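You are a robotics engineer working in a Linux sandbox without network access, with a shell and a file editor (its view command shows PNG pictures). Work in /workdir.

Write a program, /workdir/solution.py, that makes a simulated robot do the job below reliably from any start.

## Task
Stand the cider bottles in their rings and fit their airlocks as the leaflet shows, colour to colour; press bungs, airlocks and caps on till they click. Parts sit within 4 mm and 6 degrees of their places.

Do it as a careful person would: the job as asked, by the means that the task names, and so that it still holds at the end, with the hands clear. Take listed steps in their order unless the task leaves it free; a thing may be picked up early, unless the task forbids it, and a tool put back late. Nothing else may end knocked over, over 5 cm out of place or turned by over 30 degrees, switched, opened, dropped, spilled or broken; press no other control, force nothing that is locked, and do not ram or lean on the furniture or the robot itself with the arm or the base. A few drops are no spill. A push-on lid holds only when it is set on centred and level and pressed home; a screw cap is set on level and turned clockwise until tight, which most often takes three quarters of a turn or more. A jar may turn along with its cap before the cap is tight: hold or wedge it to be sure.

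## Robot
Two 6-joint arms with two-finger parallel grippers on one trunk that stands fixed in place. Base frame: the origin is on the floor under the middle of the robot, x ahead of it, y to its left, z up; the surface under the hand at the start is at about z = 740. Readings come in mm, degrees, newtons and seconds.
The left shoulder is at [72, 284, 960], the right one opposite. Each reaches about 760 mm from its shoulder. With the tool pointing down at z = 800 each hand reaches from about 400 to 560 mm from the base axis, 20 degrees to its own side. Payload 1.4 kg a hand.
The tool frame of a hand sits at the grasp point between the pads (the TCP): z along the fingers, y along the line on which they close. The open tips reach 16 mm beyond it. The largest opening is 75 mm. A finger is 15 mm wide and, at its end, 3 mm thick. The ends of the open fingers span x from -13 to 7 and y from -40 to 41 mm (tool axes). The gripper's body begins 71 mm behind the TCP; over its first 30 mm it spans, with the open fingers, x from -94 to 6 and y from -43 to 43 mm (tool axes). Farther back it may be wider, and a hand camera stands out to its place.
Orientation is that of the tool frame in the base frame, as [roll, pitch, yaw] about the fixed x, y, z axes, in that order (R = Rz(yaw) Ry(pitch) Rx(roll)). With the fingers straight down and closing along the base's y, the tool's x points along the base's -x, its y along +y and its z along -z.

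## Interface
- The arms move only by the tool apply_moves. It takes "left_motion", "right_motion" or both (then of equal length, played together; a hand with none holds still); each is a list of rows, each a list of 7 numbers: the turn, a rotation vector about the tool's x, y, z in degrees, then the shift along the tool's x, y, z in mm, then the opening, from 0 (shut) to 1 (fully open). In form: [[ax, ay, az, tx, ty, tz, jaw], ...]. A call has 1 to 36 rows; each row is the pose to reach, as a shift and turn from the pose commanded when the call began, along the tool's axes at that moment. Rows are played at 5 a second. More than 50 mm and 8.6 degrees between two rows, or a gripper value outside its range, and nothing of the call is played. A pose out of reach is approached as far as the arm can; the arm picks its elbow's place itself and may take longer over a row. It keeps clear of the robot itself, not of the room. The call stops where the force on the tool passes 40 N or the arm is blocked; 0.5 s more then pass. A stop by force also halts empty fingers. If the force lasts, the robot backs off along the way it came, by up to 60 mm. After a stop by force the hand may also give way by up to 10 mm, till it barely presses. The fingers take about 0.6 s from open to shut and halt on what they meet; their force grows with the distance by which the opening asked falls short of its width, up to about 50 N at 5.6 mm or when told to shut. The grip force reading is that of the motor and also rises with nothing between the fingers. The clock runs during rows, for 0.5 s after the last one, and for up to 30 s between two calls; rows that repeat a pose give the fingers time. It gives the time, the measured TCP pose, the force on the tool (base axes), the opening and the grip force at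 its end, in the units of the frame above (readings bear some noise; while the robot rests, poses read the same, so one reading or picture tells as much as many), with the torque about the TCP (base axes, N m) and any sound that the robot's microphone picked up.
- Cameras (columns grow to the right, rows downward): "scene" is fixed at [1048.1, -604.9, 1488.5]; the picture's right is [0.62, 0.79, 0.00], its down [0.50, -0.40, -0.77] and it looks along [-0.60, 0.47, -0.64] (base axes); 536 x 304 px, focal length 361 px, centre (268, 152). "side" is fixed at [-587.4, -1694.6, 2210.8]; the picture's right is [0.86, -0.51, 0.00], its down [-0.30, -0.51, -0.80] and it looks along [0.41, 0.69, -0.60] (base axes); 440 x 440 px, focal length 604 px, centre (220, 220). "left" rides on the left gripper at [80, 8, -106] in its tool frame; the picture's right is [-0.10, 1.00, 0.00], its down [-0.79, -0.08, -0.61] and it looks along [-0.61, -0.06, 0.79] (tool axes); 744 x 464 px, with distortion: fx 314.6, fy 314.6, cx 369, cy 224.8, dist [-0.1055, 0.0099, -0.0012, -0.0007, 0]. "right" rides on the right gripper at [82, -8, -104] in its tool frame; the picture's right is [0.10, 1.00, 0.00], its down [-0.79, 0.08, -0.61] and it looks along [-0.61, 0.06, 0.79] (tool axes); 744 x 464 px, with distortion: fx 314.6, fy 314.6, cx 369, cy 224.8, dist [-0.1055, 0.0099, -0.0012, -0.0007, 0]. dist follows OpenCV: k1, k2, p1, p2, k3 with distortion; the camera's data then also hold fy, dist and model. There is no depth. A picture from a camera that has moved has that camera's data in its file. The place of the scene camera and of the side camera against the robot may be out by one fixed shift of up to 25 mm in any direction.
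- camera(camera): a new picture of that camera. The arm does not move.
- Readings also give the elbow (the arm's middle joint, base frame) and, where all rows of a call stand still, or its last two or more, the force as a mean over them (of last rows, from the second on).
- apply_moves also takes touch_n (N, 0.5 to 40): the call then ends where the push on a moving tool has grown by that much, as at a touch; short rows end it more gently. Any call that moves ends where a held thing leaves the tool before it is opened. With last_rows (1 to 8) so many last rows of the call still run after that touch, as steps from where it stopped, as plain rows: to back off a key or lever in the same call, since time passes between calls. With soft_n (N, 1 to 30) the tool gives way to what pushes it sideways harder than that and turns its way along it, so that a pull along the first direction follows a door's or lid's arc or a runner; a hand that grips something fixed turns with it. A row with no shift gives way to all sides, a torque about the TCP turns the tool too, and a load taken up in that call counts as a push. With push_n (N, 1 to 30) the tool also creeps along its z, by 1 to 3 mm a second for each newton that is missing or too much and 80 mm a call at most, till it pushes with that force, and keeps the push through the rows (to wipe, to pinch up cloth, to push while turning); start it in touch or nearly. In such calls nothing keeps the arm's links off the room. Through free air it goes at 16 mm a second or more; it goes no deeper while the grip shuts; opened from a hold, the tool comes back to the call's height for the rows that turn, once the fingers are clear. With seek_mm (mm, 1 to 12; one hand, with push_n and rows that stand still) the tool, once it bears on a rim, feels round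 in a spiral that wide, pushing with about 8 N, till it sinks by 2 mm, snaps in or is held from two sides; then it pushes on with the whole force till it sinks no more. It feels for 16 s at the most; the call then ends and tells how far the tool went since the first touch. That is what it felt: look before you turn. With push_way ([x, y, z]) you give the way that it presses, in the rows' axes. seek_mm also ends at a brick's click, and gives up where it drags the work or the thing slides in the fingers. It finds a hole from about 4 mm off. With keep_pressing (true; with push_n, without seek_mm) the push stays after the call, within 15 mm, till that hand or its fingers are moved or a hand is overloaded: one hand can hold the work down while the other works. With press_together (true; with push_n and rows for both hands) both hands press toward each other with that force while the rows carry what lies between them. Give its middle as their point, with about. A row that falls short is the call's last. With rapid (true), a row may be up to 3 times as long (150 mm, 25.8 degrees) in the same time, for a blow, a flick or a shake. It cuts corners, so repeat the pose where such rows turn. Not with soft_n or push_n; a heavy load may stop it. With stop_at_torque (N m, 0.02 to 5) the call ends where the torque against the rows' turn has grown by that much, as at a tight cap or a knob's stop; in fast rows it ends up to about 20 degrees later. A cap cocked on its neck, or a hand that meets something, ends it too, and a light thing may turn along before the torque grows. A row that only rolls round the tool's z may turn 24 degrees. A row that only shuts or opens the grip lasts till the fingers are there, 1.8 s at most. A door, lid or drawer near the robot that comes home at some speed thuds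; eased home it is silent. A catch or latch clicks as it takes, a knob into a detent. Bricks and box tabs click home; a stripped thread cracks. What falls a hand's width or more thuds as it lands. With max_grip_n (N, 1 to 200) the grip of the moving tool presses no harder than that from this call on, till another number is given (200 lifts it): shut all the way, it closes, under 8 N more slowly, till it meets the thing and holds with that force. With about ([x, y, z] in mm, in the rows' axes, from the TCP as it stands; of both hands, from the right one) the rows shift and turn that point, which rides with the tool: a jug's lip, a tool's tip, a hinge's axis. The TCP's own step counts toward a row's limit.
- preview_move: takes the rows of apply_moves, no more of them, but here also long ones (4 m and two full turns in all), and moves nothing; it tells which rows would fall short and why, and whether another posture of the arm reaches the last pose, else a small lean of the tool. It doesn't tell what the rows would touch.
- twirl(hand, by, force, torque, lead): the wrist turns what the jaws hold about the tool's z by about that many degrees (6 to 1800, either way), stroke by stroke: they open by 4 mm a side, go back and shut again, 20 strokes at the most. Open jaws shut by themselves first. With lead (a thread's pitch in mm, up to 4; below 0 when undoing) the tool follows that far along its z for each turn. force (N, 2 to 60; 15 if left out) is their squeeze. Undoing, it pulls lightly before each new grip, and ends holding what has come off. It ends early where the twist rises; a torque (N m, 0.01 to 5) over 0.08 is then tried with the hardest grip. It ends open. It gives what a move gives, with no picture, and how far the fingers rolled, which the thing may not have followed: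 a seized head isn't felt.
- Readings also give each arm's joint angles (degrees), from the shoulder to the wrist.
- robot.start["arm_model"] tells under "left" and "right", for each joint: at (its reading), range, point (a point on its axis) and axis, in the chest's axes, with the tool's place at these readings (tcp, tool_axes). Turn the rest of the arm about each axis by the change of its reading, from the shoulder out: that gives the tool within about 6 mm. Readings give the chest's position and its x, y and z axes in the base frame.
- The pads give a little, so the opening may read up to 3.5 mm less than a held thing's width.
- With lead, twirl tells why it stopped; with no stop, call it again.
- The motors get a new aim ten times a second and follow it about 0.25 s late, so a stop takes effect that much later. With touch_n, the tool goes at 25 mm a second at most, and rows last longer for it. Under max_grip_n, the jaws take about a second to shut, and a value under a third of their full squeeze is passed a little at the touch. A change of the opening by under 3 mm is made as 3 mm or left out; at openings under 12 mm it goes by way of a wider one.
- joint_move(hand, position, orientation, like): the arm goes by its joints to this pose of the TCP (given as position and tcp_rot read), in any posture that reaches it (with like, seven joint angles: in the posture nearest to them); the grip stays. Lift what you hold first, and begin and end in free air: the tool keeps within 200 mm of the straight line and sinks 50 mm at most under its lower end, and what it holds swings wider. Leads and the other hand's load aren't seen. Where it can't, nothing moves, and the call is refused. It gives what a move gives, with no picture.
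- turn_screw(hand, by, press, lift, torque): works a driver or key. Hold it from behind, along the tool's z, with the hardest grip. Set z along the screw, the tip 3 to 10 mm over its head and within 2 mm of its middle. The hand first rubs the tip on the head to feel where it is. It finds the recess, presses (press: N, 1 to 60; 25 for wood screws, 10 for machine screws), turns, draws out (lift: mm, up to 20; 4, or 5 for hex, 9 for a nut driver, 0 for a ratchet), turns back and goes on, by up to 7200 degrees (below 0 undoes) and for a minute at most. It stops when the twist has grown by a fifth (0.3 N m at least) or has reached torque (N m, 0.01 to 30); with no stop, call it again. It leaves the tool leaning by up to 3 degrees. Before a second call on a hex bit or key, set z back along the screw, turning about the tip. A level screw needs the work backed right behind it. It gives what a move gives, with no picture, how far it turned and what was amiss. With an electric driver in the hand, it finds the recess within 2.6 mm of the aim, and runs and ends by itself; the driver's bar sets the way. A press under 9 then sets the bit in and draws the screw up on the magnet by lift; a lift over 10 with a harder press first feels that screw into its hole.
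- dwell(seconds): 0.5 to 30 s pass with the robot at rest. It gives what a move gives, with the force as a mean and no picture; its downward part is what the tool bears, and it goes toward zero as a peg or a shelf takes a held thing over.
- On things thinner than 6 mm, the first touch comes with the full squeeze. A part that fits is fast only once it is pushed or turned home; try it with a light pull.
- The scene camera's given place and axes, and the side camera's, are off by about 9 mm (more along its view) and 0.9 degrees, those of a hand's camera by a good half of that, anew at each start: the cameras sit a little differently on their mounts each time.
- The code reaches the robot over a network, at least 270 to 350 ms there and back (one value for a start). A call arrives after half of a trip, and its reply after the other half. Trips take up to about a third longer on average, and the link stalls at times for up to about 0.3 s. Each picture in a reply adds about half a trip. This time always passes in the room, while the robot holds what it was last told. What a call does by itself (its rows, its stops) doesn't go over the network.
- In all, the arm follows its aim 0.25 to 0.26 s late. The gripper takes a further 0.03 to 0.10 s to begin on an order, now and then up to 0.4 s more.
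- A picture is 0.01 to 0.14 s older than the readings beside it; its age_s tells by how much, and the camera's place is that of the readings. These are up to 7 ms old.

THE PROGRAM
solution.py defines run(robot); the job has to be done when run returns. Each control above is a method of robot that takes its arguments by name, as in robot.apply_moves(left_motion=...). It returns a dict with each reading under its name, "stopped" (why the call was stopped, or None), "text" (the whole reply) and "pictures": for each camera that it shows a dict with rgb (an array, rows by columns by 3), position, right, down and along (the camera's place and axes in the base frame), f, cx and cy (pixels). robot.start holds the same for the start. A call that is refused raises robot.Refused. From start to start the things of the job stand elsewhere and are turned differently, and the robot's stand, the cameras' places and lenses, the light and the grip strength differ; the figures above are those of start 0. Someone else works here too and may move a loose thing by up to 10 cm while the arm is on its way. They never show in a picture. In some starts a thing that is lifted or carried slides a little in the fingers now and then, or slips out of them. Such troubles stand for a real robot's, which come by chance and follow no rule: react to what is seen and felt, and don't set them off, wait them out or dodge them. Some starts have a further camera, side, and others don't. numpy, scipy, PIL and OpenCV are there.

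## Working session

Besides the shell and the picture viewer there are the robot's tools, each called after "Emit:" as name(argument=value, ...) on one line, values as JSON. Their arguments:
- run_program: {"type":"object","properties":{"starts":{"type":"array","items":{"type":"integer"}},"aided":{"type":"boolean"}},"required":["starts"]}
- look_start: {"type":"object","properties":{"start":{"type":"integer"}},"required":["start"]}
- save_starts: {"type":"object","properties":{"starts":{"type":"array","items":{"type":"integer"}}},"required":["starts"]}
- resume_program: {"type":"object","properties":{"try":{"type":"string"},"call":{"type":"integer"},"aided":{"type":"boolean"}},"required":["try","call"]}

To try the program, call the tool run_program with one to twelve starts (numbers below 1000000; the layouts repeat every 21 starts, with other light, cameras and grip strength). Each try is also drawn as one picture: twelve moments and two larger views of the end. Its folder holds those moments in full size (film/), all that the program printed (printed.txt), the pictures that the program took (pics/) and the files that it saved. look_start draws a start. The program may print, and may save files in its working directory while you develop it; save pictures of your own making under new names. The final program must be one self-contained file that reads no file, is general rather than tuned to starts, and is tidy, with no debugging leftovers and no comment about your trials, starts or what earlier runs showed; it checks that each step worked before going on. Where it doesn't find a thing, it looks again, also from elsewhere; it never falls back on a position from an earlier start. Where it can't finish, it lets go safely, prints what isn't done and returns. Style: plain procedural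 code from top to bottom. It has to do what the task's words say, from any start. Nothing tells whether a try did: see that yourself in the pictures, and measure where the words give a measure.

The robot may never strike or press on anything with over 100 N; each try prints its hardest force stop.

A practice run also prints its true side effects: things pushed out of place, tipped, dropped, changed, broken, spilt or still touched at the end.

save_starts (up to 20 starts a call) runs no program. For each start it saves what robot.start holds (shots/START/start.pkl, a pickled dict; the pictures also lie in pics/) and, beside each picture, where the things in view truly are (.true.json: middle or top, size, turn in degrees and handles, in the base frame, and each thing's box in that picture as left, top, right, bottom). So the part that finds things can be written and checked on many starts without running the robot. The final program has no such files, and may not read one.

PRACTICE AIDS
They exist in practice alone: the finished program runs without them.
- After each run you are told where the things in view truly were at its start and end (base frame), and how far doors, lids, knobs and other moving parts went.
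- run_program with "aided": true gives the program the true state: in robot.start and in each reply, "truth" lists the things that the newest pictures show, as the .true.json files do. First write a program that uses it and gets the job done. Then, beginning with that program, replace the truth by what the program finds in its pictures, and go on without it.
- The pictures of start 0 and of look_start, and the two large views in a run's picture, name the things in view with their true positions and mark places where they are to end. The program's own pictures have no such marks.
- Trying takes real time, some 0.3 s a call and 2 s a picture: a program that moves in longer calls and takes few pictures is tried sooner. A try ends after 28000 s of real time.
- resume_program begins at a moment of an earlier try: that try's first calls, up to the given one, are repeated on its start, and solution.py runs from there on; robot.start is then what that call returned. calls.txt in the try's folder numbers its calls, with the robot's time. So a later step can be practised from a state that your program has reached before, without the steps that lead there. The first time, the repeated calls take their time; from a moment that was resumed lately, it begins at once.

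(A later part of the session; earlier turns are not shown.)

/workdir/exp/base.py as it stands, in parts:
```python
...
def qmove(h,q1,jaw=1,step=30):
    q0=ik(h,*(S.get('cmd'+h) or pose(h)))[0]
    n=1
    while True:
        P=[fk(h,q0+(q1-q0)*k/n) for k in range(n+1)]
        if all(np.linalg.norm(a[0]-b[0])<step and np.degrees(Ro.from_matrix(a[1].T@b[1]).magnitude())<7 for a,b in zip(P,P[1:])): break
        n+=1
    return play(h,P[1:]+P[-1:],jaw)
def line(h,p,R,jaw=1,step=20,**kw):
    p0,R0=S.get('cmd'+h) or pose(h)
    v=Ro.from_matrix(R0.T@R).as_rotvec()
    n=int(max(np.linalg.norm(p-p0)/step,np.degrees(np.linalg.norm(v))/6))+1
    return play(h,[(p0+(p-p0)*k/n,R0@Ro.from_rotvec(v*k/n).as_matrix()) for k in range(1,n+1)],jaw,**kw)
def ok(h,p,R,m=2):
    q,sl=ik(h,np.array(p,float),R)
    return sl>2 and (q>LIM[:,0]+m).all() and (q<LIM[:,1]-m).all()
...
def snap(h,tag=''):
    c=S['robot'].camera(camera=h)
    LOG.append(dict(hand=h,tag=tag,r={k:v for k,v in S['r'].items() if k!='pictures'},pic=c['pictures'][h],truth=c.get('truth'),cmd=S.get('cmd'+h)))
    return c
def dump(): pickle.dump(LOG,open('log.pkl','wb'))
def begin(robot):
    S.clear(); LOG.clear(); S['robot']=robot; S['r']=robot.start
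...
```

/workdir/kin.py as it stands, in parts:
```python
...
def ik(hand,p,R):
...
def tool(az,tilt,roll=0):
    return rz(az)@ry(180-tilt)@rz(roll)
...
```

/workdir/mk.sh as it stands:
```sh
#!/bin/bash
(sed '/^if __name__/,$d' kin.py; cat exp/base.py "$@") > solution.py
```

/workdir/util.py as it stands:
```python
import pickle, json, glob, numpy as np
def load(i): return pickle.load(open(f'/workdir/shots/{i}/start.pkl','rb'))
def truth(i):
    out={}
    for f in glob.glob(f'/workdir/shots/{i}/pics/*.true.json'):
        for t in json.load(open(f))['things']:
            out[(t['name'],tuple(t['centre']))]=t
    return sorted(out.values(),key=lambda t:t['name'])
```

Emit:
run_program(starts=[0,21,42,3], aided=true)

```text
start 0: the program ran to its end; ended at 234 s after 110 calls; force stops 0; side effects: none; picture: runs/005_start0/film.png
truly, at the start (base frame, mm): red trial bottle middle [316.0, 210.0, 812.0], turned -42.0 degrees; airlock float middle [316.0, -224.0, 762.0], turned 169.0 degrees; green trial bottle middle [641.0, -34.0, 812.0], turned 47.0 degrees; airlock float middle [488.0, -501.0, 762.0], turned 174.0 degrees; blue trial bottle middle [628.0, 107.0, 812.0], turned 46.0 degrees; airlock float middle [739.0, -301.0, 762.0], turned -62.0 degrees; red bung middle [262.0, -297.0, 753.0], turned -41.0 degrees; red airlock middle [524.0, -539.0, 757.0], turned 75.0 degrees; red airlock cap middle [336.0, -394.0, 747.0], turned -163.0 degrees; green bung middle [321.0, -492.0, 753.0], turned -78.0 degrees; green airlock middle [522.0, -249.0, 757.0], turned -110.0 degrees; green airlock cap middle [495.0, -595.0, 747.0], turned 54.0 degrees; blue bung middle [532.0, -426.0, 753.0], turned -126.0 degrees; blue airlock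 middle [599.0, -146.0, 757.0], turned -10.0 degrees; blue airlock cap middle [463.0, -331.0, 747.0], turned 29.0 degrees; airlock rack middle [610.0, -350.0, 755.0], turned -90.0 degrees
truly, at the end (base frame, mm): red trial bottle middle [316.0, 210.0, 812.0], turned -42.0 degrees; airlock float middle [316.0, -224.0, 762.0], turned 169.0 degrees; green trial bottle middle [641.0, -34.0, 812.0], turned 47.0 degrees; airlock float middle [488.0, -501.0, 762.0], turned 174.0 degrees; blue trial bottle middle [628.0, 107.0, 812.0], turned 46.0 degrees; airlock float middle [739.0, -301.0, 762.0], turned -62.0 degrees; red bung middle [262.0, -297.0, 753.0], turned -41.0 degrees; red airlock middle [524.0, -539.0, 757.0], turned 75.0 degrees; red airlock cap middle [336.0, -394.0, 747.0], turned -163.0 degrees; green bung middle [321.0, -492.0, 753.0], turned -78.0 degrees; green airlock middle [522.0, -249.0, 757.0], turned -110.0 degrees; green airlock cap middle [495.0, -595.0, 747.0], turned 54.0 degrees; blue bung middle [532.0, -426.0, 753.0], turned -126.0 degrees; blue airlock middle [599.0, -146.0, 757.0], turned -10.0 degrees; blue airlock cap middle [463.0, -331.0, 747.0], turned 29.0 degrees
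ne
left [36.2 21.2 80.8 36.7 66.3 57. ] [-0.31 -0.23  0.06  0.37 -0.21 -0.37] [0.1 2.7 0.5] None
left [ 51.4  51.9  36.6  80.8  73.4 -12. ] [ 0.02  0.2  -0.91  0.23 -0.02  0.21] [ 0.6 -1.6  2.3] None
left [41.6 55.4 31.  61.3 77.3 -2.1] [ 0.03  2.24 -4.56  2.49  0.09 -0.27] [ 1.9 -0.9  0.8] None
left [40.4 53.6 21.1 74.3 83.   6.2] [-0.01  0.62 -1.41  0.64 -0.31 -0.17] [ 0.1 -0.5  0.8] None
left [ 36.3   6.1  92.9  37.   81.  -95.8] [ 0.08  0.3  -0.15  0.12  0.11  0.24] [ 0.3 -0.6 -1.8] None
left [41.2 45.6 35.6 72.2 82.3 61.9] [ 0.1  -0.57  1.05 -0.52 -0.03  0.11] [-1.   0.1  0. ] None
left [ 34.   30.2  54.8  65.4  83.3 -97.7] [-0.14  0.25 -0.07  0.07 -0.2   0.16] [ 0.4  0.2 -1.4] None
left [ 53.8  12.1  78.7  55.2 104.7  -7. ] [ 0.34  0.01 -0.09  0.07  0.14  0.15] [-2.  -1.2  0.2] None
left [ 39.6 -13.5 100.   62.1  75.3 -44.8] [ 0.59  0.11 -0.47 -0.02  0.53  0.4 ] [-0.2 -2.   1.8] None
left [ 36.2  56.1  20.6  78.7  76.2 -51.2] [-0.06  1.18 -2.17  1.08 -0.19  0.05] [ 0.6 -0.  -1.3] None
left [ 36.3  57.2  25.6  78.   73.1 -34.4] [ 0.08 -0.43  0.99 -0.67  0.1  -0.16] [-0.1 -0.3 -0.5] None
left [ 41.2  19.1 101.5  10.   78.3  73.1] [-0.17 -0.03  0.12  0.2  -0.25 -0.3 ] [ 0.1  1.3 -0.8] None
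left [36.6 12.3 89.7 35.6 56.4 54.2] [-0.2  -0.14 -0.    0.23  0.09  0.1 ] [0.8 1.7 0.6] None
left [36.  58.7 25.6 79.8 68.6 13.4] [ 0.03 -2.11  4.1  -2.59 -0.18  0.42] [-0.6 -1.1  0.6] None
left [ 27.7  15.4  77.6  62.1  67.  -40.1] [ 0.1  -0.29  0.79 -0.14  0.35  0.28] [-2.3  1.3 -3. ] None
left [29.5 46.2 27.9 82.1 61.8 39.2] [-0.02 -0.2   0.54 -0.21  0.03 -0.02] [-0.3  0.4 -0.8] None
left [ 25.4  24.5  76.7  58.6  62.5 -68.6] [ 0.12  0.11 -0.02 -0.08 -0.03  0.64] [-0.5 -1.5 -0.5] None
left [ 52.7  15.8  78.5  54.4  91.5 -48.3] [-0.28  0.04  0.23 -0.11 -0.43 -0.41] [ 0.8  0.6 -1.9] None
left [54.5 22.5 76.1 48.5 66.8  6.9] [-0.13 -0.02  0.09 -0.19  0.17 -0.04] [ 1.3  0.2 -0.9] None
left [ 32.1  -1.3  99.1  58.   64.4 -70. ] [-0.32  0.45 -0.5   0.19  0.23  0.07] [2.5 1.1 0.1] None
left [ 53.1  13.4  81.3  55.3  94.8 -48.8] [-0.27 -0.17  0.52 -0.44 -0.52 -0.43] [ 0.6  0.4 -1.7] None
left [48.4 16.5 81.7 57.3 82.9 63.9] [-0.17 -0.02  0.17 -0.21 -0.09 -0.36] [ 1.2  0.9 -0.6] None
left [ 57.1  33.   43.9  74.  101.6  16.6] [ 0.05 -0.5   0.84 -0.55 -0.03  0.21] [-0.6  0.   0.2] None
left [48.1 18.9 73.6 58.4 83.2 37.7] [ 0.02  0.17 -0.23  0.34  0.32 -0.14] [ 0.6  1.  -0.4] None
left [32.8  6.6 85.7 67.5 69.6 -0.2] [-0.24  0.32 -0.36  0.02  0.14 -0.15] [2.9 0.5 0. ] None

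start 21: the program ran to its end; ended at 233 s after 110 calls; force stops 0; side effects: none; picture: runs/005_start21/film.png
truly, at the start (base frame, mm): red trial bottle middle [316.0, 210.0, 812.0], turned -42.0 degrees; airlock float middle [316.0, -224.0, 762.0], turned 169.0 degrees; green trial bottle middle [641.0, -34.0, 812.0], turned 47.0 degrees; airlock float middle [488.0, -501.0, 762.0], turned 174.0 degrees; blue trial bottle middle [628.0, 107.0, 812.0], turned 46.0 degrees; airlock float middle [739.0, -301.0, 762.0], turned -62.0 degrees; red bung middle [262.0, -297.0, 753.0], turned -41.0 degrees; red airlock middle [524.0, -539.0, 757.0], turned 75.0 degrees; red airlock cap middle [336.0, -394.0, 747.0], turned -163.0 degrees; green bung middle [321.0, -492.0, 753.0], turned -78.0 degrees; green airlock middle [522.0, -249.0, 757.0], turned -110.0 degrees; green airlock cap middle [495.0, -595.0, 747.0], turned 54.0 degrees; blue bung middle [532.0, -426.0, 753.0], turned -126.0 degrees; blue airlock middle [599.0, -146.0, 757.0], turned -10.0 degrees; blue airlock cap middle [463.0, -331.0, 747.0], turned 29.0 degrees; airlock rack middle [610.0, -350.0, 755.0], turned -90.0 degrees
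truly, at the end (base frame, mm): red trial bottle middle [316.0, 210.0, 812.0], turned -42.0 degrees; airlock float middle [316.0, -224.0, 762.0], turned 169.0 degrees; green trial bottle middle [641.0, -34.0, 812.0], turned 47.0 degrees; airlock float middle [488.0, -501.0, 762.0], turned 174.0 degrees; blue trial bottle middle [628.0, 107.0, 812.0], turned 46.0 degrees; airlock float middle [739.0, -301.0, 762.0], turned -62.0 degrees; red bung middle [262.0, -297.0, 753.0], turned -41.0 degrees; red airlock middle [524.0, -539.0, 757.0], turned 75.0 degrees; red airlock cap middle [336.0, -394.0, 747.0], turned -163.0 degrees; green bung middle [321.0, -492.0, 753.0], turned -78.0 degrees; green airlock middle [522.0, -249.0, 757.0], turned -110.0 degrees; green airlock cap middle [495.0, -595.0, 747.0], turned 54.0 degrees; blue bung middle [532.0, -426.0, 753.0], turned -126.0 degrees; blue airlock middle [599.0, -146.0, 757.0], turned -10.0 degrees; blue airlock cap middle [463.0, -331.0, 747.0], turned 29.0 degrees
t [36.2 21.2 80.8 36.7 66.3 57. ] [-0.21  0.17 -0.64  0.57 -0.11 -0.27] [1.5 1.3 1.2] None
left [ 51.4  51.9  36.6  80.8  73.4 -12. ] [-0.08  0.1   0.29 -0.37 -0.32  0.21] [-0.  -0.5 -1.6] None
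left [41.6 55.4 31.  61.3 77.3 -2.1] [-0.07  1.54 -3.16  1.59 -0.21 -0.17] [ 1.9 -0.5  1.3] None
left [40.4 53.6 21.1 74.3 83.   6.2] [ 0.09  0.12 -0.31 -0.06 -0.11 -0.17] [ 0.1 -1.1  1. ] None
left [ 36.3   6.1  92.9  37.   81.  -95.8] [-0.12  0.4  -0.45  0.42  0.01  0.14] [ 0.6  0.4 -1.4] None
left [41.2 45.6 35.6 72.2 82.3 61.9] [-0.1   0.63 -1.25  0.48 -0.23 -0.19] [ 1.1 -0.9  1.1] None
left [ 34.   30.2  54.8  65.4  83.3 -97.7] [-0.14  0.55 -0.67  0.47 -0.2   0.06] [ 1.2  0.2 -1.1] None
left [ 53.8  12.1  78.7  55.2 104.7  -7. ] [-0.06  0.31 -0.59  0.57 -0.16 -0.35] [-0.1 -0.4  0.1] None
left [ 39.6 -13.5 100.   62.1  75.3 -44.8] [ 0.39  0.01  0.03 -0.12  0.53  0.7 ] [-0.5 -1.1 -0.1] None
left [ 36.2  56.1  20.6  78.7  76.2 -51.2] [ 0.14 -0.42  1.23 -1.12  0.01  0.05] [ 0.6 -2.  -1.3] None
left [ 36.3  57.2  25.6  78.   73.1 -34.4] [ 0.08  0.37 -0.71  0.13 -0.   -0.16] [ 0.8 -0.9 -0.3] None
left [ 41.2  19.1 101.5  10.   78.3  73.1] [-0.17  0.37  0.12 -0.4  -0.25 -0.2 ] [ 0.9  0.2 -2.7] None
left [36.6 12.3 89.7 35.6 56.4 54.2] [ 0.1  -0.24  0.7  -0.57  0.19 -0.  ] [-0.6  0.1 -1.5] None
left [36.  58.7 25.6 79.8 68.6 13.4] [ 0.13 -2.21  4.7  -2.39 -0.18  0.22] [-3.4 -0.2 -1.7] None
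left [ 27.7  15.4  77.6  62.1  67.  -40.1] [-0.1   0.21 -0.61  0.46 -0.05  0.18] [0.2 0.5 1.5] None
left [29.5 46.2 27.9 82.1 61.8 39.2] [-0.12 -0.1   0.84 -0.51  0.13 -0.02] [ 1.4  0.7 -3. ] None
left [ 25.4  24.5  76.7  58.6  62.5 -68.6] [ 0.02  0.21 -0.02  0.02 -0.23  0.14] [-0.2 -0.7 -1.3] None
left [ 52.7  15.8  78.5  54.4  91.5 -48.3] [-0.08  0.64 -0.37  0.09 -0.13  0.09] [ 0.7 -1.5 -3. ] None
left [54.5 22.5 76.1 48.5 66.8  6.9] [-0.23  0.08 -0.01  0.11  0.17 -0.44] [ 2.   1.1 -1.1] None
left [ 32.1  -1.3  99.1  58.   64.4 -70. ] [-0.02  0.55 -0.9   0.29 -0.07  0.17] [ 2.  -1.5  1.6] None
left [ 53.1  13.4  81.3  55.3  94.8 -48.8] [-0.27 -0.07  0.32 -0.14 -0.12 -0.13] [ 0.6  1.3 -1.3] None
left [48.4 16.5 81.7 57.3 82.9 63.9] [-0.07 -0.12  0.17 -0.11  0.01 -0.26] [ 0.   0.6 -0.1] None
left [ 57.1  33.   43.9  74.  101.6  16.6] [-0.15 -0.6   1.04 -0.55 -0.13  0.21] [ 0.4  1.1 -0.3] None
left [48.1 18.9 73.6 58.4 83.2 37.7] [ 0.12  0.07 -0.23  0.34  0.32 -0.04] [-0.2  0.5 -0.2] None
left [32.8  6.6 85.7 67.5 69.6 -0.2] [ 0.16  0.52 -0.96  0.32  0.34  0.25] [ 2.1 -1.5  1.3] None

start 42: the program ran to its end; ended at 228 s after 110 calls; force stops 0; side effects: none; picture: runs/005_start42/film.png
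truly, at the start (base frame, mm): red trial bottle middle [316.0, 210.0, 812.0], turned -42.0 degrees; airlock float middle [316.0, -224.0, 762.0], turned 169.0 degrees; green trial bottle middle [641.0, -34.0, 812.0], turned 47.0 degrees; airlock float middle [488.0, -501.0, 762.0], turned 174.0 degrees; blue trial bottle middle [628.0, 107.0, 812.0], turned 46.0 degrees; airlock float middle [739.0, -301.0, 762.0], turned -62.0 degrees; red bung middle [262.0, -297.0, 753.0], turned -41.0 degrees; red airlock middle [524.0, -539.0, 757.0], turned 75.0 degrees; red airlock cap middle [336.0, -394.0, 747.0], turned -163.0 degrees; green bung middle [321.0, -492.0, 753.0], turned -78.0 degrees; green airlock middle [522.0, -249.0, 757.0], turned -110.0 degrees; green airlock cap middle [495.0, -595.0, 747.0], turned 54.0 degrees; blue bung middle [532.0, -426.0, 753.0], turned -126.0 degrees; blue airlock middle [599.0, -146.0, 757.0], turned -10.0 degrees; blue airlock cap middle [463.0, -331.0, 747.0], turned 29.0 degrees; airlock rack middle [610.0, -350.0, 755.0], turned -90.0 degrees
truly, at the end (base frame, mm): red trial bottle middle [316.0, 210.0, 812.0], turned -42.0 degrees; airlock float middle [316.0, -224.0, 762.0], turned 169.0 degrees; green trial bottle middle [641.0, -34.0, 812.0], turned 47.0 degrees; airlock float middle [488.0, -501.0, 762.0], turned 174.0 degrees; blue trial bottle middle [628.0, 107.0, 812.0], turned 46.0 degrees; airlock float middle [739.0, -301.0, 762.0], turned -62.0 degrees; red bung middle [262.0, -297.0, 753.0], turned -41.0 degrees; red airlock middle [524.0, -539.0, 757.0], turned 75.0 degrees; red airlock cap middle [336.0, -394.0, 747.0], turned -163.0 degrees; green bung middle [321.0, -492.0, 753.0], turned -78.0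 degrees; green airlock middle [522.0, -249.0, 757.0], turned -110.0 degrees; green airlock cap middle [495.0, -595.0, 747.0], turned 54.0 degrees; blue bung middle [532.0, -426.0, 753.0], turned -126.0 degrees; blue airlock middle [599.0, -146.0, 757.0], turned -10.0 degrees; blue airlock cap middle [463.0, -331.0, 747.0], turned 29.0 degrees
t [36.2 21.2 80.8 36.7 66.3 57. ] [-0.01 -0.03 -0.24  0.37 -0.01 -0.17] [-0.2  0.5  0.5] None
left [ 51.4  51.9  36.6  80.8  73.4 -12. ] [ 0.02 -0.4   0.59 -0.57 -0.12  0.31] [ 0.1 -0.8  1. ] None
left [41.6 55.4 31.  61.3 77.3 -2.1] [ 0.03  0.74 -1.76  0.89 -0.11 -0.07] [ 0.7 -1.   1.6] None
left [40.4 53.6 21.1 74.3 83.   6.2] [-0.01 -1.38  2.49 -1.66 -0.31 -0.07] [-0.1 -0.8  1.5] None
left [ 36.3   6.1  92.9  37.   81.  -95.8] [ 0.08  0.2  -0.05  0.12  0.01  0.24] [-0.4 -0.1 -1.6] None
left [41.2 45.6 35.6 72.2 82.3 61.9] [-0.   -0.77  1.45 -0.92 -0.13  0.01] [0.1 0.2 0.4] None
left [ 34.   30.2  54.8  65.4  83.3 -97.7] [ 0.16 -0.15  0.73 -0.43  0.1   0.06] [-0.6 -0.5 -2.2] None
left [ 53.8  12.1  78.7  55.2 104.7  -7. ] [ 0.04  0.01  0.11 -0.03 -0.06 -0.05] [-0.8 -0.6 -1.5] None
left [ 39.6 -13.5 100.   62.1  75.3 -44.8] [ 0.19  0.01  0.23 -0.42  0.03  0.4 ] [-0.  -1.7 -0.2] None
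left [ 36.2  56.1  20.6  78.7  76.2 -51.2] [ 0.04 -1.32  2.93 -2.02 -0.19  0.05] [ 0.6 -1.2 -0.6] None
left [ 36.3  57.2  25.6  78.   73.1 -34.4] [ 0.18  0.27 -0.71  0.23  0.3  -0.06] [ 0.3 -1.1  0.7] None
left [ 41.2  19.1 101.5  10.   78.3  73.1] [ 0.03  0.17 -0.28  0.6   0.05 -0.2 ] [-0.8  0.  -1.5] None
left [36.6 12.3 89.7 35.6 56.4 54.2] [ 0.2   0.26 -0.2   0.23  0.39  0.3 ] [ 0.1 -0.7 -1.3] None
left [36.  58.7 25.6 79.8 68.6 13.4] [ 0.13 -1.11  2.5  -1.59 -0.28  0.42] [-0.8 -1.2 -1.2] None
left [ 27.7  15.4  77.6  62.1  67.  -40.1] [ 0.    0.31 -0.31  0.56  0.25  0.08] [-0.3  0.7 -0.8] None
left [29.5 46.2 27.9 82.1 61.8 39.2] [-0.02 -0.4   0.74 -0.71  0.13 -0.32] [1.1 0.2 0.3] None
left [ 25.4  24.5  76.7  58.6  62.5 -68.6] [ 0.02  0.31 -0.32  0.22 -0.03  0.34] [-0.5 -0.5 -1. ] None
left [ 52.7  15.8  78.5  54.4  91.5 -48.3] [ 0.12  0.04  0.33 -0.11 -0.13 -0.01] [-1.  -0.5 -2.3] None
left [54.5 22.5 76.1 48.5 66.8  6.9] [-0.13 -0.12  0.09 -0.09  0.07 -0.24] [ 1.1  1.1 -0.1] None
left [ 32.1  -1.3  99.1  58.   64.4 -70. ] [ 0.08  0.05  0.   -0.11  0.03  0.27] [-0.2 -0.3 -0.5] None
left [ 53.1  13.4  81.3  55.3  94.8 -48.8] [ 0.03 -0.37  0.62 -0.34  0.08 -0.03] [-0.5  0.8 -0.3] None
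left [48.4 16.5 81.7 57.3 82.9 63.9] [ 0.23 -0.12  0.27 -0.11  0.31  0.14] [-1.2 -0.1 -0.8] None
left [ 57.1  33.   43.9  74.  101.6  16.6] [-0.05  0.1  -0.36  0.25 -0.23  0.01] [-0.2  0.1  0.5] None
left [48.1 18.9 73.6 58.4 83.2 37.7] [-0.08  0.07  0.17 -0.16  0.02 -0.04] [ 0.8  0.  -1.3] None
left [32.8  6.6 85.7 67.5 69.6 -0.2] [ 0.16 -0.18  0.24 -0.18  0.24  0.35] [-0.4 -0.2 -0.7] None

start 3: the program ran to its end; ended at 239 s after 110 calls; force stops 0; side effects: none; picture: runs/005_start3/film.png
truly, at the start (base frame, mm): red trial bottle middle [318.0, 293.0, 812.0], turned 141.0 degrees; airlock float middle [376.0, -337.0, 762.0], turned -30.0 degrees; green trial bottle middle [598.0, 430.0, 812.0], turned -20.0 degrees; airlock float middle [379.0, 189.0, 762.0], turned -4.0 degrees; blue trial bottle middle [440.0, 383.0, 812.0], turned 132.0 degrees; airlock float middle [368.0, -383.0, 762.0], turned 164.0 degrees; red bung middle [713.0, -319.0, 753.0], turned -15.0 degrees; red airlock middle [475.0, -441.0, 757.0], turned -128.0 degrees; red airlock cap middle [547.0, -342.0, 747.0], turned -136.0 degrees; green bung middle [625.0, -393.0, 753.0], turned 76.0 degrees; green airlock middle [637.0, 56.0, 757.0], turned 70.0 degrees; green airlock cap middle [314.0, -169.0, 747.0], turned -105.0 degrees; blue bung middle [369.0, -33.0, 753.0], turned -147.0 degrees; blue airlock middle [707.0, -170.0, 757.0], turned -88.0 degrees; blue airlock cap middle [666.0, -63.0, 747.0], turned -104.0 degrees
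truly, at the end (base frame, mm): red trial bottle middle [318.0, 293.0, 812.0], turned 141.0 degrees; airlock float middle [376.0, -337.0, 762.0], turned -30.0 degrees; green trial bottle middle [598.0, 430.0, 812.0], turned -20.0 degrees; airlock float middle [379.0, 189.0, 762.0], turned -4.0 degrees; blue trial bottle middle [440.0, 383.0, 812.0], turned 132.0 degrees; airlock float middle [368.0, -383.0, 762.0], turned 164.0 degrees; red bung middle [713.0, -319.0, 753.0], turned -15.0 degrees; red airlock middle [475.0, -441.0, 757.0], turned -128.0 degrees; red airlock cap middle [547.0, -342.0, 747.0], turned -136.0 degrees; green bung middle [625.0, -393.0, 753.0], turned 76.0 degrees; green airlock middle [637.0, 56.0, 757.0], turned 70.0 degrees; green airlock cap middle [314.0, -169.0, 747.0], turned -105.0 degrees; blue bung middle [369.0, -33.0, 753.0], turned -147.0 degrees; blue airlock middle [707.0, -170.0, 757.0], turned -88.0 degrees; blue airlock cap middle [666.0, -63.0, 747.0], turned -104.0 degrees
.7  40.2  84.   90.5 -32.4] [ 0.16 -0.38  0.47 -0.21 -0.    0.15] [-1.2 -0.9  0.5] None
left [  5.4  19.2  77.3  66.7  65.4 -94.1] [ 0.12 -0.14  0.16  0.2   0.32  0.24] [-1.9  0.1 -0.1] None
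left [ 55.8  26.9  68.4  67.4 107.6 -12.3] [ 0.17 -0.21 -0.09  0.08 -0.17 -0.07] [-1.6 -0.9  1.8] None
left [ 19.8  37.9  62.6  67.7  73.2 -80. ] [-0.07  0.    0.01 -0.26  0.04  0.31] [0.9 0.3 0.3] None
left [  6.4  25.7  52.2  84.1  63.4 -62.9] [ 0.11 -0.18  0.89 -0.55 -0.01 -0.41] [-0.2 -0.5 -2.5] None
left [ 33.   -1.4 103.3  53.8  69.9 -43.9] [0.17 0.05 0.02 0.12 0.04 0.05] [-1.  -0.2 -1. ] None
left [40.3 33.9 71.7 41.  93.8 44.9] [ 0.04 -0.26  0.54 -0.37 -0.11 -0.11] [-0.9 -0.2 -0. ] None
left [36.2 21.2 80.8 36.7 66.3 57. ] [ 0.19  0.07 -0.24  0.17  0.09 -0.17] [-0.5 -0.8  0.7] None
left [ 22.7  25.2  72.3  65.8  73.6 -40.3] [ 0.15  0.    0.22 -0.32  0.02  0.1 ] [ 0.3 -1.4 -0.9] None
left [ 46.1  16.8 113.1  -1.6 102.1 -96.6] [ 0.    0.01  0.08  0.02 -0.04  0.14] [-0.7  0.3 -1.3] None
left [ 51.4  51.9  36.6  80.8  73.4 -12. ] [ 0.02 -0.5   0.69 -0.57  0.18  0.11] [ 0.3 -0.1  0.9] None
left [41.6 55.4 31.  61.3 77.3 -2.1] [ 0.03  1.14 -2.96  1.59  0.09 -0.17] [ 1.  -0.9  3.1] None
left [40.4 53.6 21.1 74.3 83.   6.2] [ 0.09 -0.88  1.69 -0.96 -0.11 -0.07] [-0.9 -0.4  0.3] None
left [ 36.3   6.1  92.9  37.   81.  -95.8] [ 0.08  0.   -0.15  0.32  0.01  0.34] [-0.6  0.1  0.2] None
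left [ 25.4  -1.  109.2  43.9  72.3 -14.2] [ 0.11  0.06 -0.13 -0.14  0.2  -0.34] [ 1.  -0.5  0.4] None
left [38.  13.9 91.8 49.5 89.8 46. ] [-0.28 -0.1   0.04 -0.16 -0.44 -0.37] [0.7 0.3 0.8] None
left [  6.6 -19.8 109.5  55.6  70.1 -85.5] [ 0.61  0.05  0.15 -0.39  0.73  0.67] [ 0.5 -1.1 -0.4] None
left [15.5 41.  51.7 69.9 61.7 76.2] [-0.06  0.04  0.2  -0.17  0.01 -0.19] [-0.   0.8 -1.1] None
left [41.2 45.6 35.6 72.2 82.3 61.9] [-0.   -0.57  1.45 -1.02 -0.23  0.21] [-0.  -0.2 -1.7] None
left [ 34.   30.2  54.8  65.4  83.3 -97.7] [-0.04 -0.05  0.23  0.07  0.1   0.26] [-0.7  0.8 -0.9] None
left [ 21.7 -16.4 113.7  50.9  81.5  -6.7] [ 0.17 -0.25  0.46 -0.16 -0.02  0.  ] [-1.4 -0.6 -1.3] None
left [ 53.8  12.1  78.7  55.2 104.7  -7. ] [-0.16  0.31 -0.49 -0.03 -0.16 -0.05] [ 1.7 -1.2  0.8] None
left [ 10.1 -11.1 112.2  58.7  58.   76.1] [ 0.24 -0.21  0.29 -0.34  0.29 -0.16] [-0.9 -0.3 -1.2] None
left [31.8 46.4 52.1 53.5 73.7 51. ] [ 0.16 -0.81  1.2  -0.47  0.14  0.21] [-2.6 -0.1  1. ] None
left [ 39.6 -13.5 100.   62.1  75.3 -44.8] [ 0.29  0.11  0.03 -0.12  0.13  0.6 ] [-0.6 -1.3 -0.1] None
```

```bash
cd /workdir; ls runs; cat runs/005_start0/printed.txt | cut -c1-200 | head -30; ls runs/005_start0
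```

```text
003_start0
004_start0
005_start0
005_start21
005_start3
005_start42
right [  2.4  37.6  62.2  83.7  83.4 -40. ] [-0.13 -0.35  0.46 -0.28  0.18  0.24] [-0.4 -1.   0.2] None
right [ 28.8  30.1  66.6  76.3 114.9 -55.8] [-0.07 -0.59  0.75 -0.44 -0.41  0.01] [-1.  -0.4 -0.1] None
right [ -2.6   5.1  91.7  79.3 111.3 -43. ] [-0.08  0.31 -0.71  0.37  0.1  -0.44] [ 1.3 -1.1  1.9] None
right [  1.8  41.9  57.3  77.4 115.2 -38.8] [-0.03 -0.01 -0.68  0.44 -0.48 -0.4 ] [0.7 0.8 1.7] None
right [-17.   22.2  89.   51.8  69.9  19.1] [-0.06  0.03 -0.22  0.35  0.05 -0.36] [-0.8 -0.7  0.1] None
right [-16.5 -16.8 123.9  59.   81.4  75. ] [-0.12 -0.12 -0.06 -0.03 -0.3  -0.31] [-0.1  0.6  0.6] None
right [-25.3   4.3  87.4  70.8  80.1   4.3] [-0.31 -0.09  0.08  0.06 -0.12 -0.25] [-0.7 -1.   0.3] None
right [ 33.9   5.3 105.8  76.9 123.1  96.1] [-0.07 -0.33 -0.06 -0.14 -0.43 -0.35] [-0.2  0.7  1.1] None
right [-17.4  -6.3 109.7  59.7  73.9  11.5] [-0.29 -0.27  0.25 -0.01  0.17 -0.09] [-1.6 -1.4 -0.1] None
right [  0.9  32.5  67.9  71.9  87.4 -89.6] [-0.43 -0.13 -0.21  0.31 -0.54 -0.14] [-0.5 -1.6  1.2] None
right [  2.5   3.3 103.8  63.9  89.1  67.2] [-0.36 -0.23  0.49 -0.21 -0.25 -0.47] [-1.4 -1.4 -1.1] None
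right [ 40.   28.5  71.5  82.1 124.8  75.3] [-0.1  -0.19  0.24 -0.49 -0.17 -0.22] [ 0.6  0.3 -0.2] None
right [-15.  -10.3 118.8  60.2  89.7 -90.6] [ 0.08 -0.34  0.05  0.44  0.24  0.13] [-2.1  0.1  1. ] None
right [-2.8 31.2 69.2 68.8 97.9 86.2] [-0.31 -0.08 -0.02  0.13 -0.46 -0.53] [-0.9 -1.4  0.8] None
right [ 11.   53.9  36.2  84.3 113.2 -94.6] [-0.15  0.26 -1.08  0.72 -0.2   0.03] [-0.  -0.3  2.3] None
right [ 12.5  50.9  44.8  84.6 124.1   0.2] [-0.03 -0.65  1.4  -0.94 -0.24 -0.4 ] [-0.7 -0.3 -1.7] None
right [-15.5  -9.8 111.   71.8  83.4 -70.4] [-0.1  -0.16  0.39  0.12 -0.09  0.15] [-2.4  0.4 -1.4] None
right [ 48.5   8.2 107.6  77.3 124.2 -70.8] [ 0.   -0.26  0.02  0.08 -0.13  0.04] [-0.5 -0.5  0.4] None
right [ -0.5  -2.5 115.1  52.5 115.2  93. ] [ 0.12  0.15 -0.29  0.26  0.01 -0.43] [0.3 0.9 0.4] None
right [-15.7   5.7  97.6  58.   90.7  46.9] [ 0.1  -0.58  0.83 -0.73  0.07  0.37] [ 0.   0.5 -0.4] None
right [ 26.6   4.7 102.4  71.6 107.8 -40.7] [ 0.07 -0.23  0.03  0.05 -0.07  0.12] [-0.6  0.5  0.8] None
right [-23.3   1.2 107.8  52.9  59.6  62.6] [ 0.08 -0.1  -0.01  0.35  0.1  -0.34] [-1.1  0.6  0.1] None
right [-9.3 50.3 30.8 84.3 89.5 92.4] [-0.03 -1.16  2.04 -1.15 -0.16 -0.18] [-1.3  0.5  1. ] None
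right [ 10.1  13.4  95.3  61.1 101.   34.3] [ 0.11  0.4  -0.45  0.28 -0.26  0.34] [ 0.7  2.  -0.5] None
right [  1.3  53.1  35.   82.6 102.2 -42.6] [ 0.05 -0.32  0.43 -0.27 -0.01  0.41] [-0.5  0.6  0.5] None
right [-11.1  -4.9 117.7  39.7  73.   11.3] [ 0.09 -0.02  0.02  0.21  0.01 -0.03] [-0.9  1.1 -0.3] None
left [ 33.   -1.4 103.3  53.8  69.9 -43.9] [-0.13 -0.15  0.02  0.12  0.04  0.25] [-0.1  1.   0.6] None
left [36.2 21.2 80.8 36.7 66.3 57. ] [-0.31 -0.23  0.06  0.37 -0.21 -0.37] [0.1 2.7 0.5] None
left [ 51.4  51.9  36.6  80.8  73.4 -12. ] [ 0.02  0.2  -0.91  0.23 -0.02  0.21] [ 0.6 -1.6  2.3] None
left [41.6 55.4 31.  61.3 77.3 -2.1] [ 0.03  2.24 -4.56  2.49  0.09 -0.27] [ 1.9 -0.9  0.8] None
calls.txt
film
film.png
log.pkl
pics
printed.txt
solution.py
```

```bash
cd /workdir; cat >> util.py <<'E'
from PIL import Image, ImageDraw
def sheet(ims,path,cols=2,labels=None):
    ims=[Image.fromarray(np.ascontiguousarray(i)) if isinstance(i,np.ndarray) else i for i in ims]
    w=max(i.width for i in ims);h=max(i.height for i in ims)
    W=Image.new('RGB',(w*cols,h*((len(ims)+cols-1)//cols)))
    for k,i in enumerate(ims):
        i=i.copy()
        if labels: ImageDraw.Draw(i).text((3,3),str(labels[k]),fill='yellow')
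        W.paste(i,(w*(k%cols),h*(k//cols)))
    W.save(path)
def log(run): return pickle.load(open(f'/workdir/runs/{run}/log.pkl','rb'))
E
python3 -c "
from util import *
L=log('005_start21')
sheet([L[i]['pic']['rgb'][::-1,::-1] for i in (0,1,4,9,27,31)],'view/a.png')
print(L[0]['truth'][0])
"
```

```text
{'name': 'red trial bottle', 'centre': [316.0, 210.0, 812.0], 'size': [66.0, 66.0, 145.0], 'yaw': -42.0, 'tilt': 0, 'foot_top_z': [740.0, 885.0]}
```

View /workdir/view/a.png

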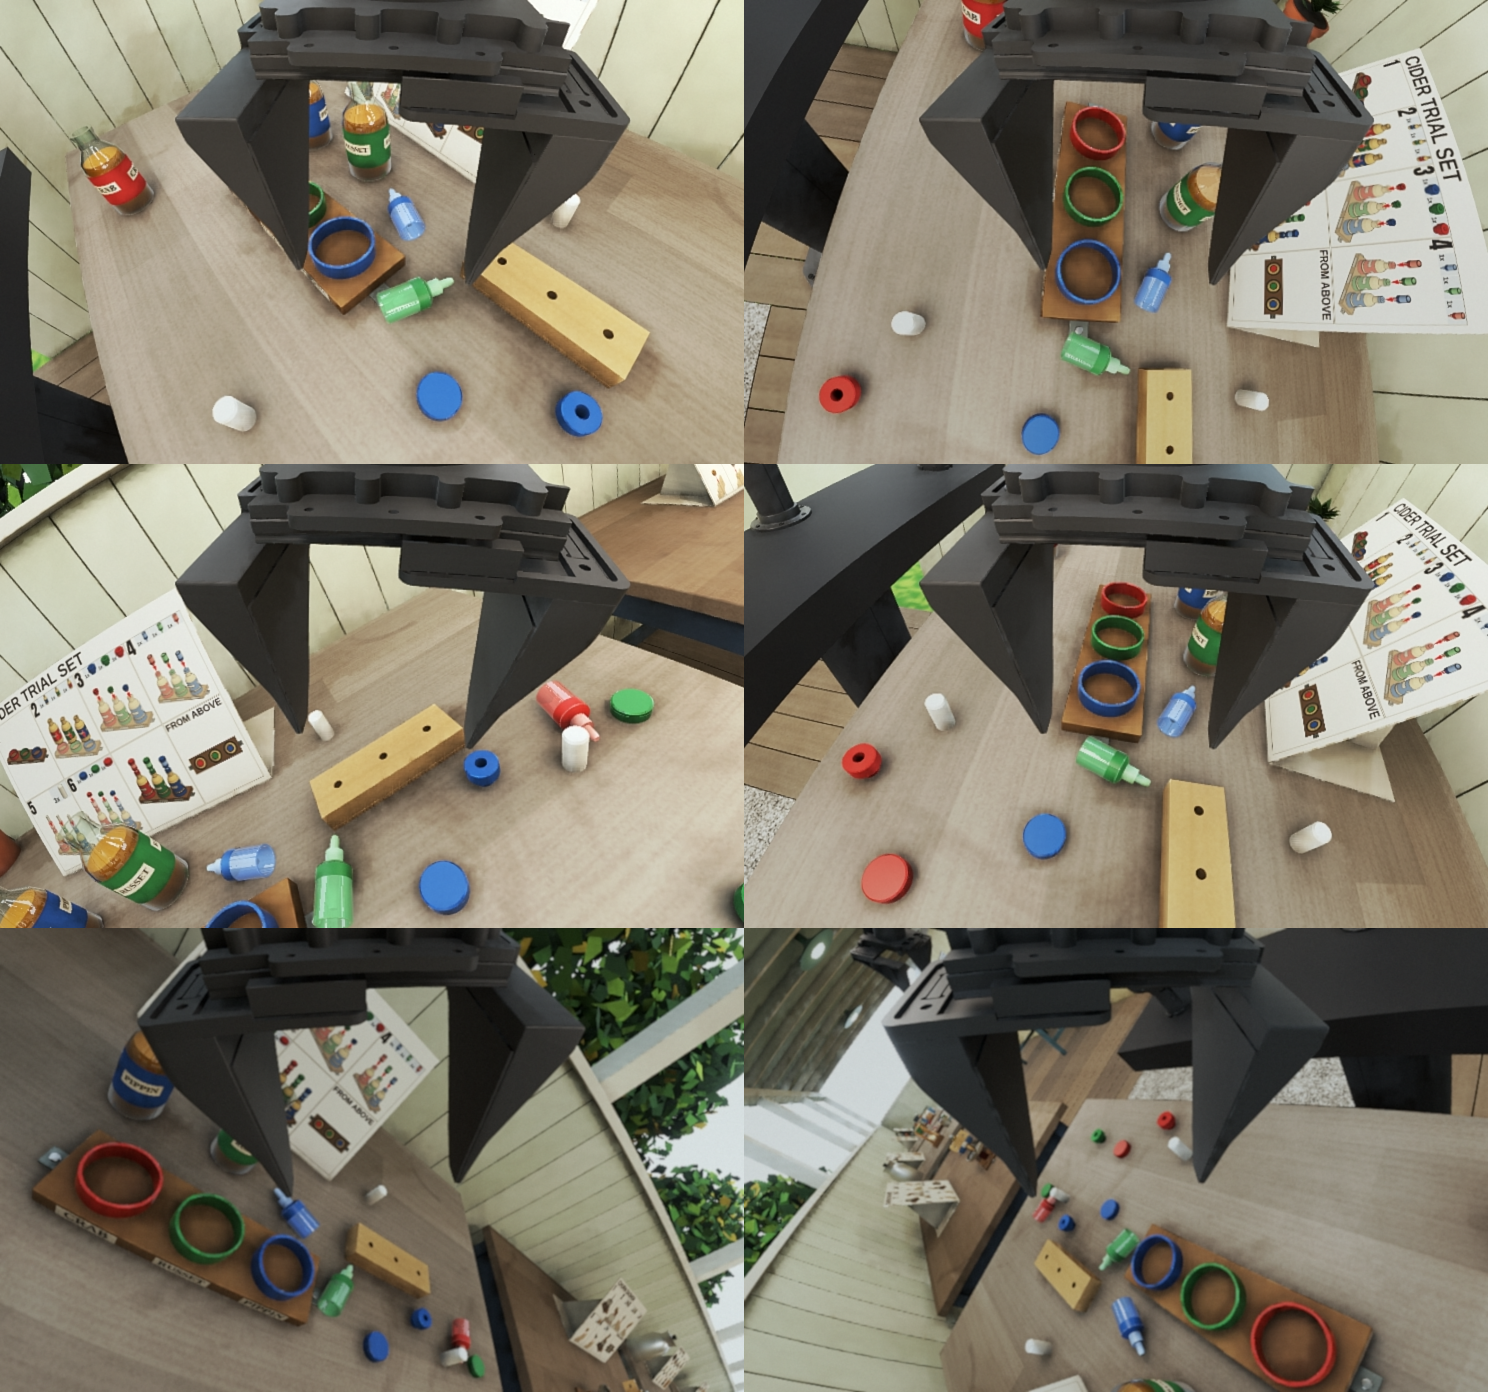

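```bash
cd /workdir; cat > exp/e2.py <<'E'
CAMP=np.array([80,0,-106.])
def view(h,target,dist,az,tilt,aim=17,jaw=1):
    R=tool(az,tilt)
    d=R@np.array([-np.sin(np.radians(aim)),0,np.cos(np.radians(aim))])
    p=np.array(target)-d*dist-R@CAMP
    if not ok(h,p,R): print('no',target,dist,az,tilt); return
    up=p+[0,0,max(0,930-p[2])]
    while not ok(h,up,R): up[2]-=5
    qmove(h,ik(h,up,R)[0]); st=line(h,p,R); snap(h,str(target)); print(p.round(),st)
    line(h,up,R)
def run(robot):
    begin(robot)
    qmove('left',np.array([-60,0,60,60,90,0.]))
    h='right'
    view(h,[532,-426,753],140,-15,35,28)
    view(h,[532,-426,753],150,-15,10,28)
    view(h,[463,-331,747],140,-5,35,28)
    view(h,[488,-501,762],140,-25,35,28)
    view(h,[522,-249,757],160,-20,0,28)
    view(h,[522,-249,757],160,-20,30,24)
    view(h,[522,-249,757],170,60,35,20)
    view(h,[524,-539,757],160,-75,0,28)
    view(h,[524,-539,757],160,-45,20,28)
    view(h,[599,-146,757],170,10,20,24)
    view(h,[480,-140,770],180,10,35,24)
    view(h,[480,-140,770],200,10,10,24)
    view(h,[641,-34,850],210,20,55,20)
    view(h,[641,-34,860],200,20,30,20)
    qmove(h,np.array([-60,0,60,60,90,0.]))
    h='left'
    view(h,[316,210,850],200,-20,10,24)
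    view(h,[628,107,830],230,-20,65,16)
    view(h,[628,107,870],190,-20,35,20)
    dump()
E
./mk.sh exp/e2.py
```

```text
(no output)
```

Emit:
run_program(starts=[21], aided=true)

```text
start 21: the program ran to its end; ended at 123 s after 62 calls; force stops 0; side effects: none; picture: runs/006_start21/film.png
truly, at the start (base frame, mm): red trial bottle middle [316.0, 210.0, 812.0], turned -42.0 degrees; airlock float middle [316.0, -224.0, 762.0], turned 169.0 degrees; green trial bottle middle [641.0, -34.0, 812.0], turned 47.0 degrees; airlock float middle [488.0, -501.0, 762.0], turned 174.0 degrees; blue trial bottle middle [628.0, 107.0, 812.0], turned 46.0 degrees; airlock float middle [739.0, -301.0, 762.0], turned -62.0 degrees; red bung middle [262.0, -297.0, 753.0], turned -41.0 degrees; red airlock middle [524.0, -539.0, 757.0], turned 75.0 degrees; red airlock cap middle [336.0, -394.0, 747.0], turned -163.0 degrees; green bung middle [321.0, -492.0, 753.0], turned -78.0 degrees; green airlock middle [522.0, -249.0, 757.0], turned -110.0 degrees; green airlock cap middle [495.0, -595.0, 747.0], turned 54.0 degrees; blue bung middle [532.0, -426.0, 753.0], turned -126.0 degrees; blue airlock middle [599.0, -146.0, 757.0], turned -10.0 degrees; blue airlock cap middle [463.0, -331.0, 747.0], turned 29.0 degrees; airlock rack middle [610.0, -350.0, 755.0], turned -90.0 degrees
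truly, at the end (base frame, mm): red trial bottle middle [316.0, 210.0, 812.0], turned -42.0 degrees; airlock float middle [316.0, -224.0, 762.0], turned 169.0 degrees; green trial bottle middle [641.0, -34.0, 812.0], turned 47.0 degrees; airlock float middle [488.0, -501.0, 762.0], turned 174.0 degrees; blue trial bottle middle [628.0, 107.0, 812.0], turned 46.0 degrees; airlock float middle [739.0, -301.0, 762.0], turned -62.0 degrees; red bung middle [262.0, -297.0, 753.0], turned -41.0 degrees; red airlock middle [524.0, -539.0, 757.0], turned 75.0 degrees; red airlock cap middle [336.0, -394.0, 747.0], turned -163.0 degrees; green bung middle [321.0, -492.0, 753.0], turned -78.0 degrees; green airlock middle [522.0, -249.0, 757.0], turned -110.0 degrees; green airlock cap middle [495.0, -595.0, 747.0], turned 54.0 degrees; blue bung middle [532.0, -426.0, 753.0], turned -126.0 degrees; blue airlock middle [599.0, -146.0, 757.0], turned -10.0 degrees; blue airlock cap middle [463.0, -331.0, 747.0], turned 29.0 degrees; leaflet middle [845.0, -10.0, 873.0], turned -99.0 degrees
[ 534. -426.  776.] None
[ 537. -427.  781.] None
[ 465. -331.  770.] None
[ 489. -502.  785.] None
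[ 527. -251.  792.] None
[ 515. -247.  799.] None
[ 516. -260.  814.] None
no [524, -539, 757] 160 -75 0
[ 519. -534.  792.] None
[ 592. -147.  807.] None
[ 452. -145.  822.] None
[ 466. -143.  845.] None
[575. -58. 909.] None
no [641, -34, 860] 200 20 30
[302. 215. 925.] None
[537. 140. 894.] None
[600. 117. 938.] None
```

```bash
cd /workdir; python3 -c "
from util import *
L=log('006_start21')
ims=[Image.fromarray(l['pic']['rgb'][::-1,::-1].copy()).crop((272,200,500,420)).resize((228*2,440),Image.BICUBIC) for l in L[:9]]
sheet(ims,'view/a.png',3,list(range(9)))
sheet([l['pic']['rgb'][::-1,::-1] for l in L[9:]],'view/b.png',2,list(range(9,20)))
"
```

```text
(no output)
```

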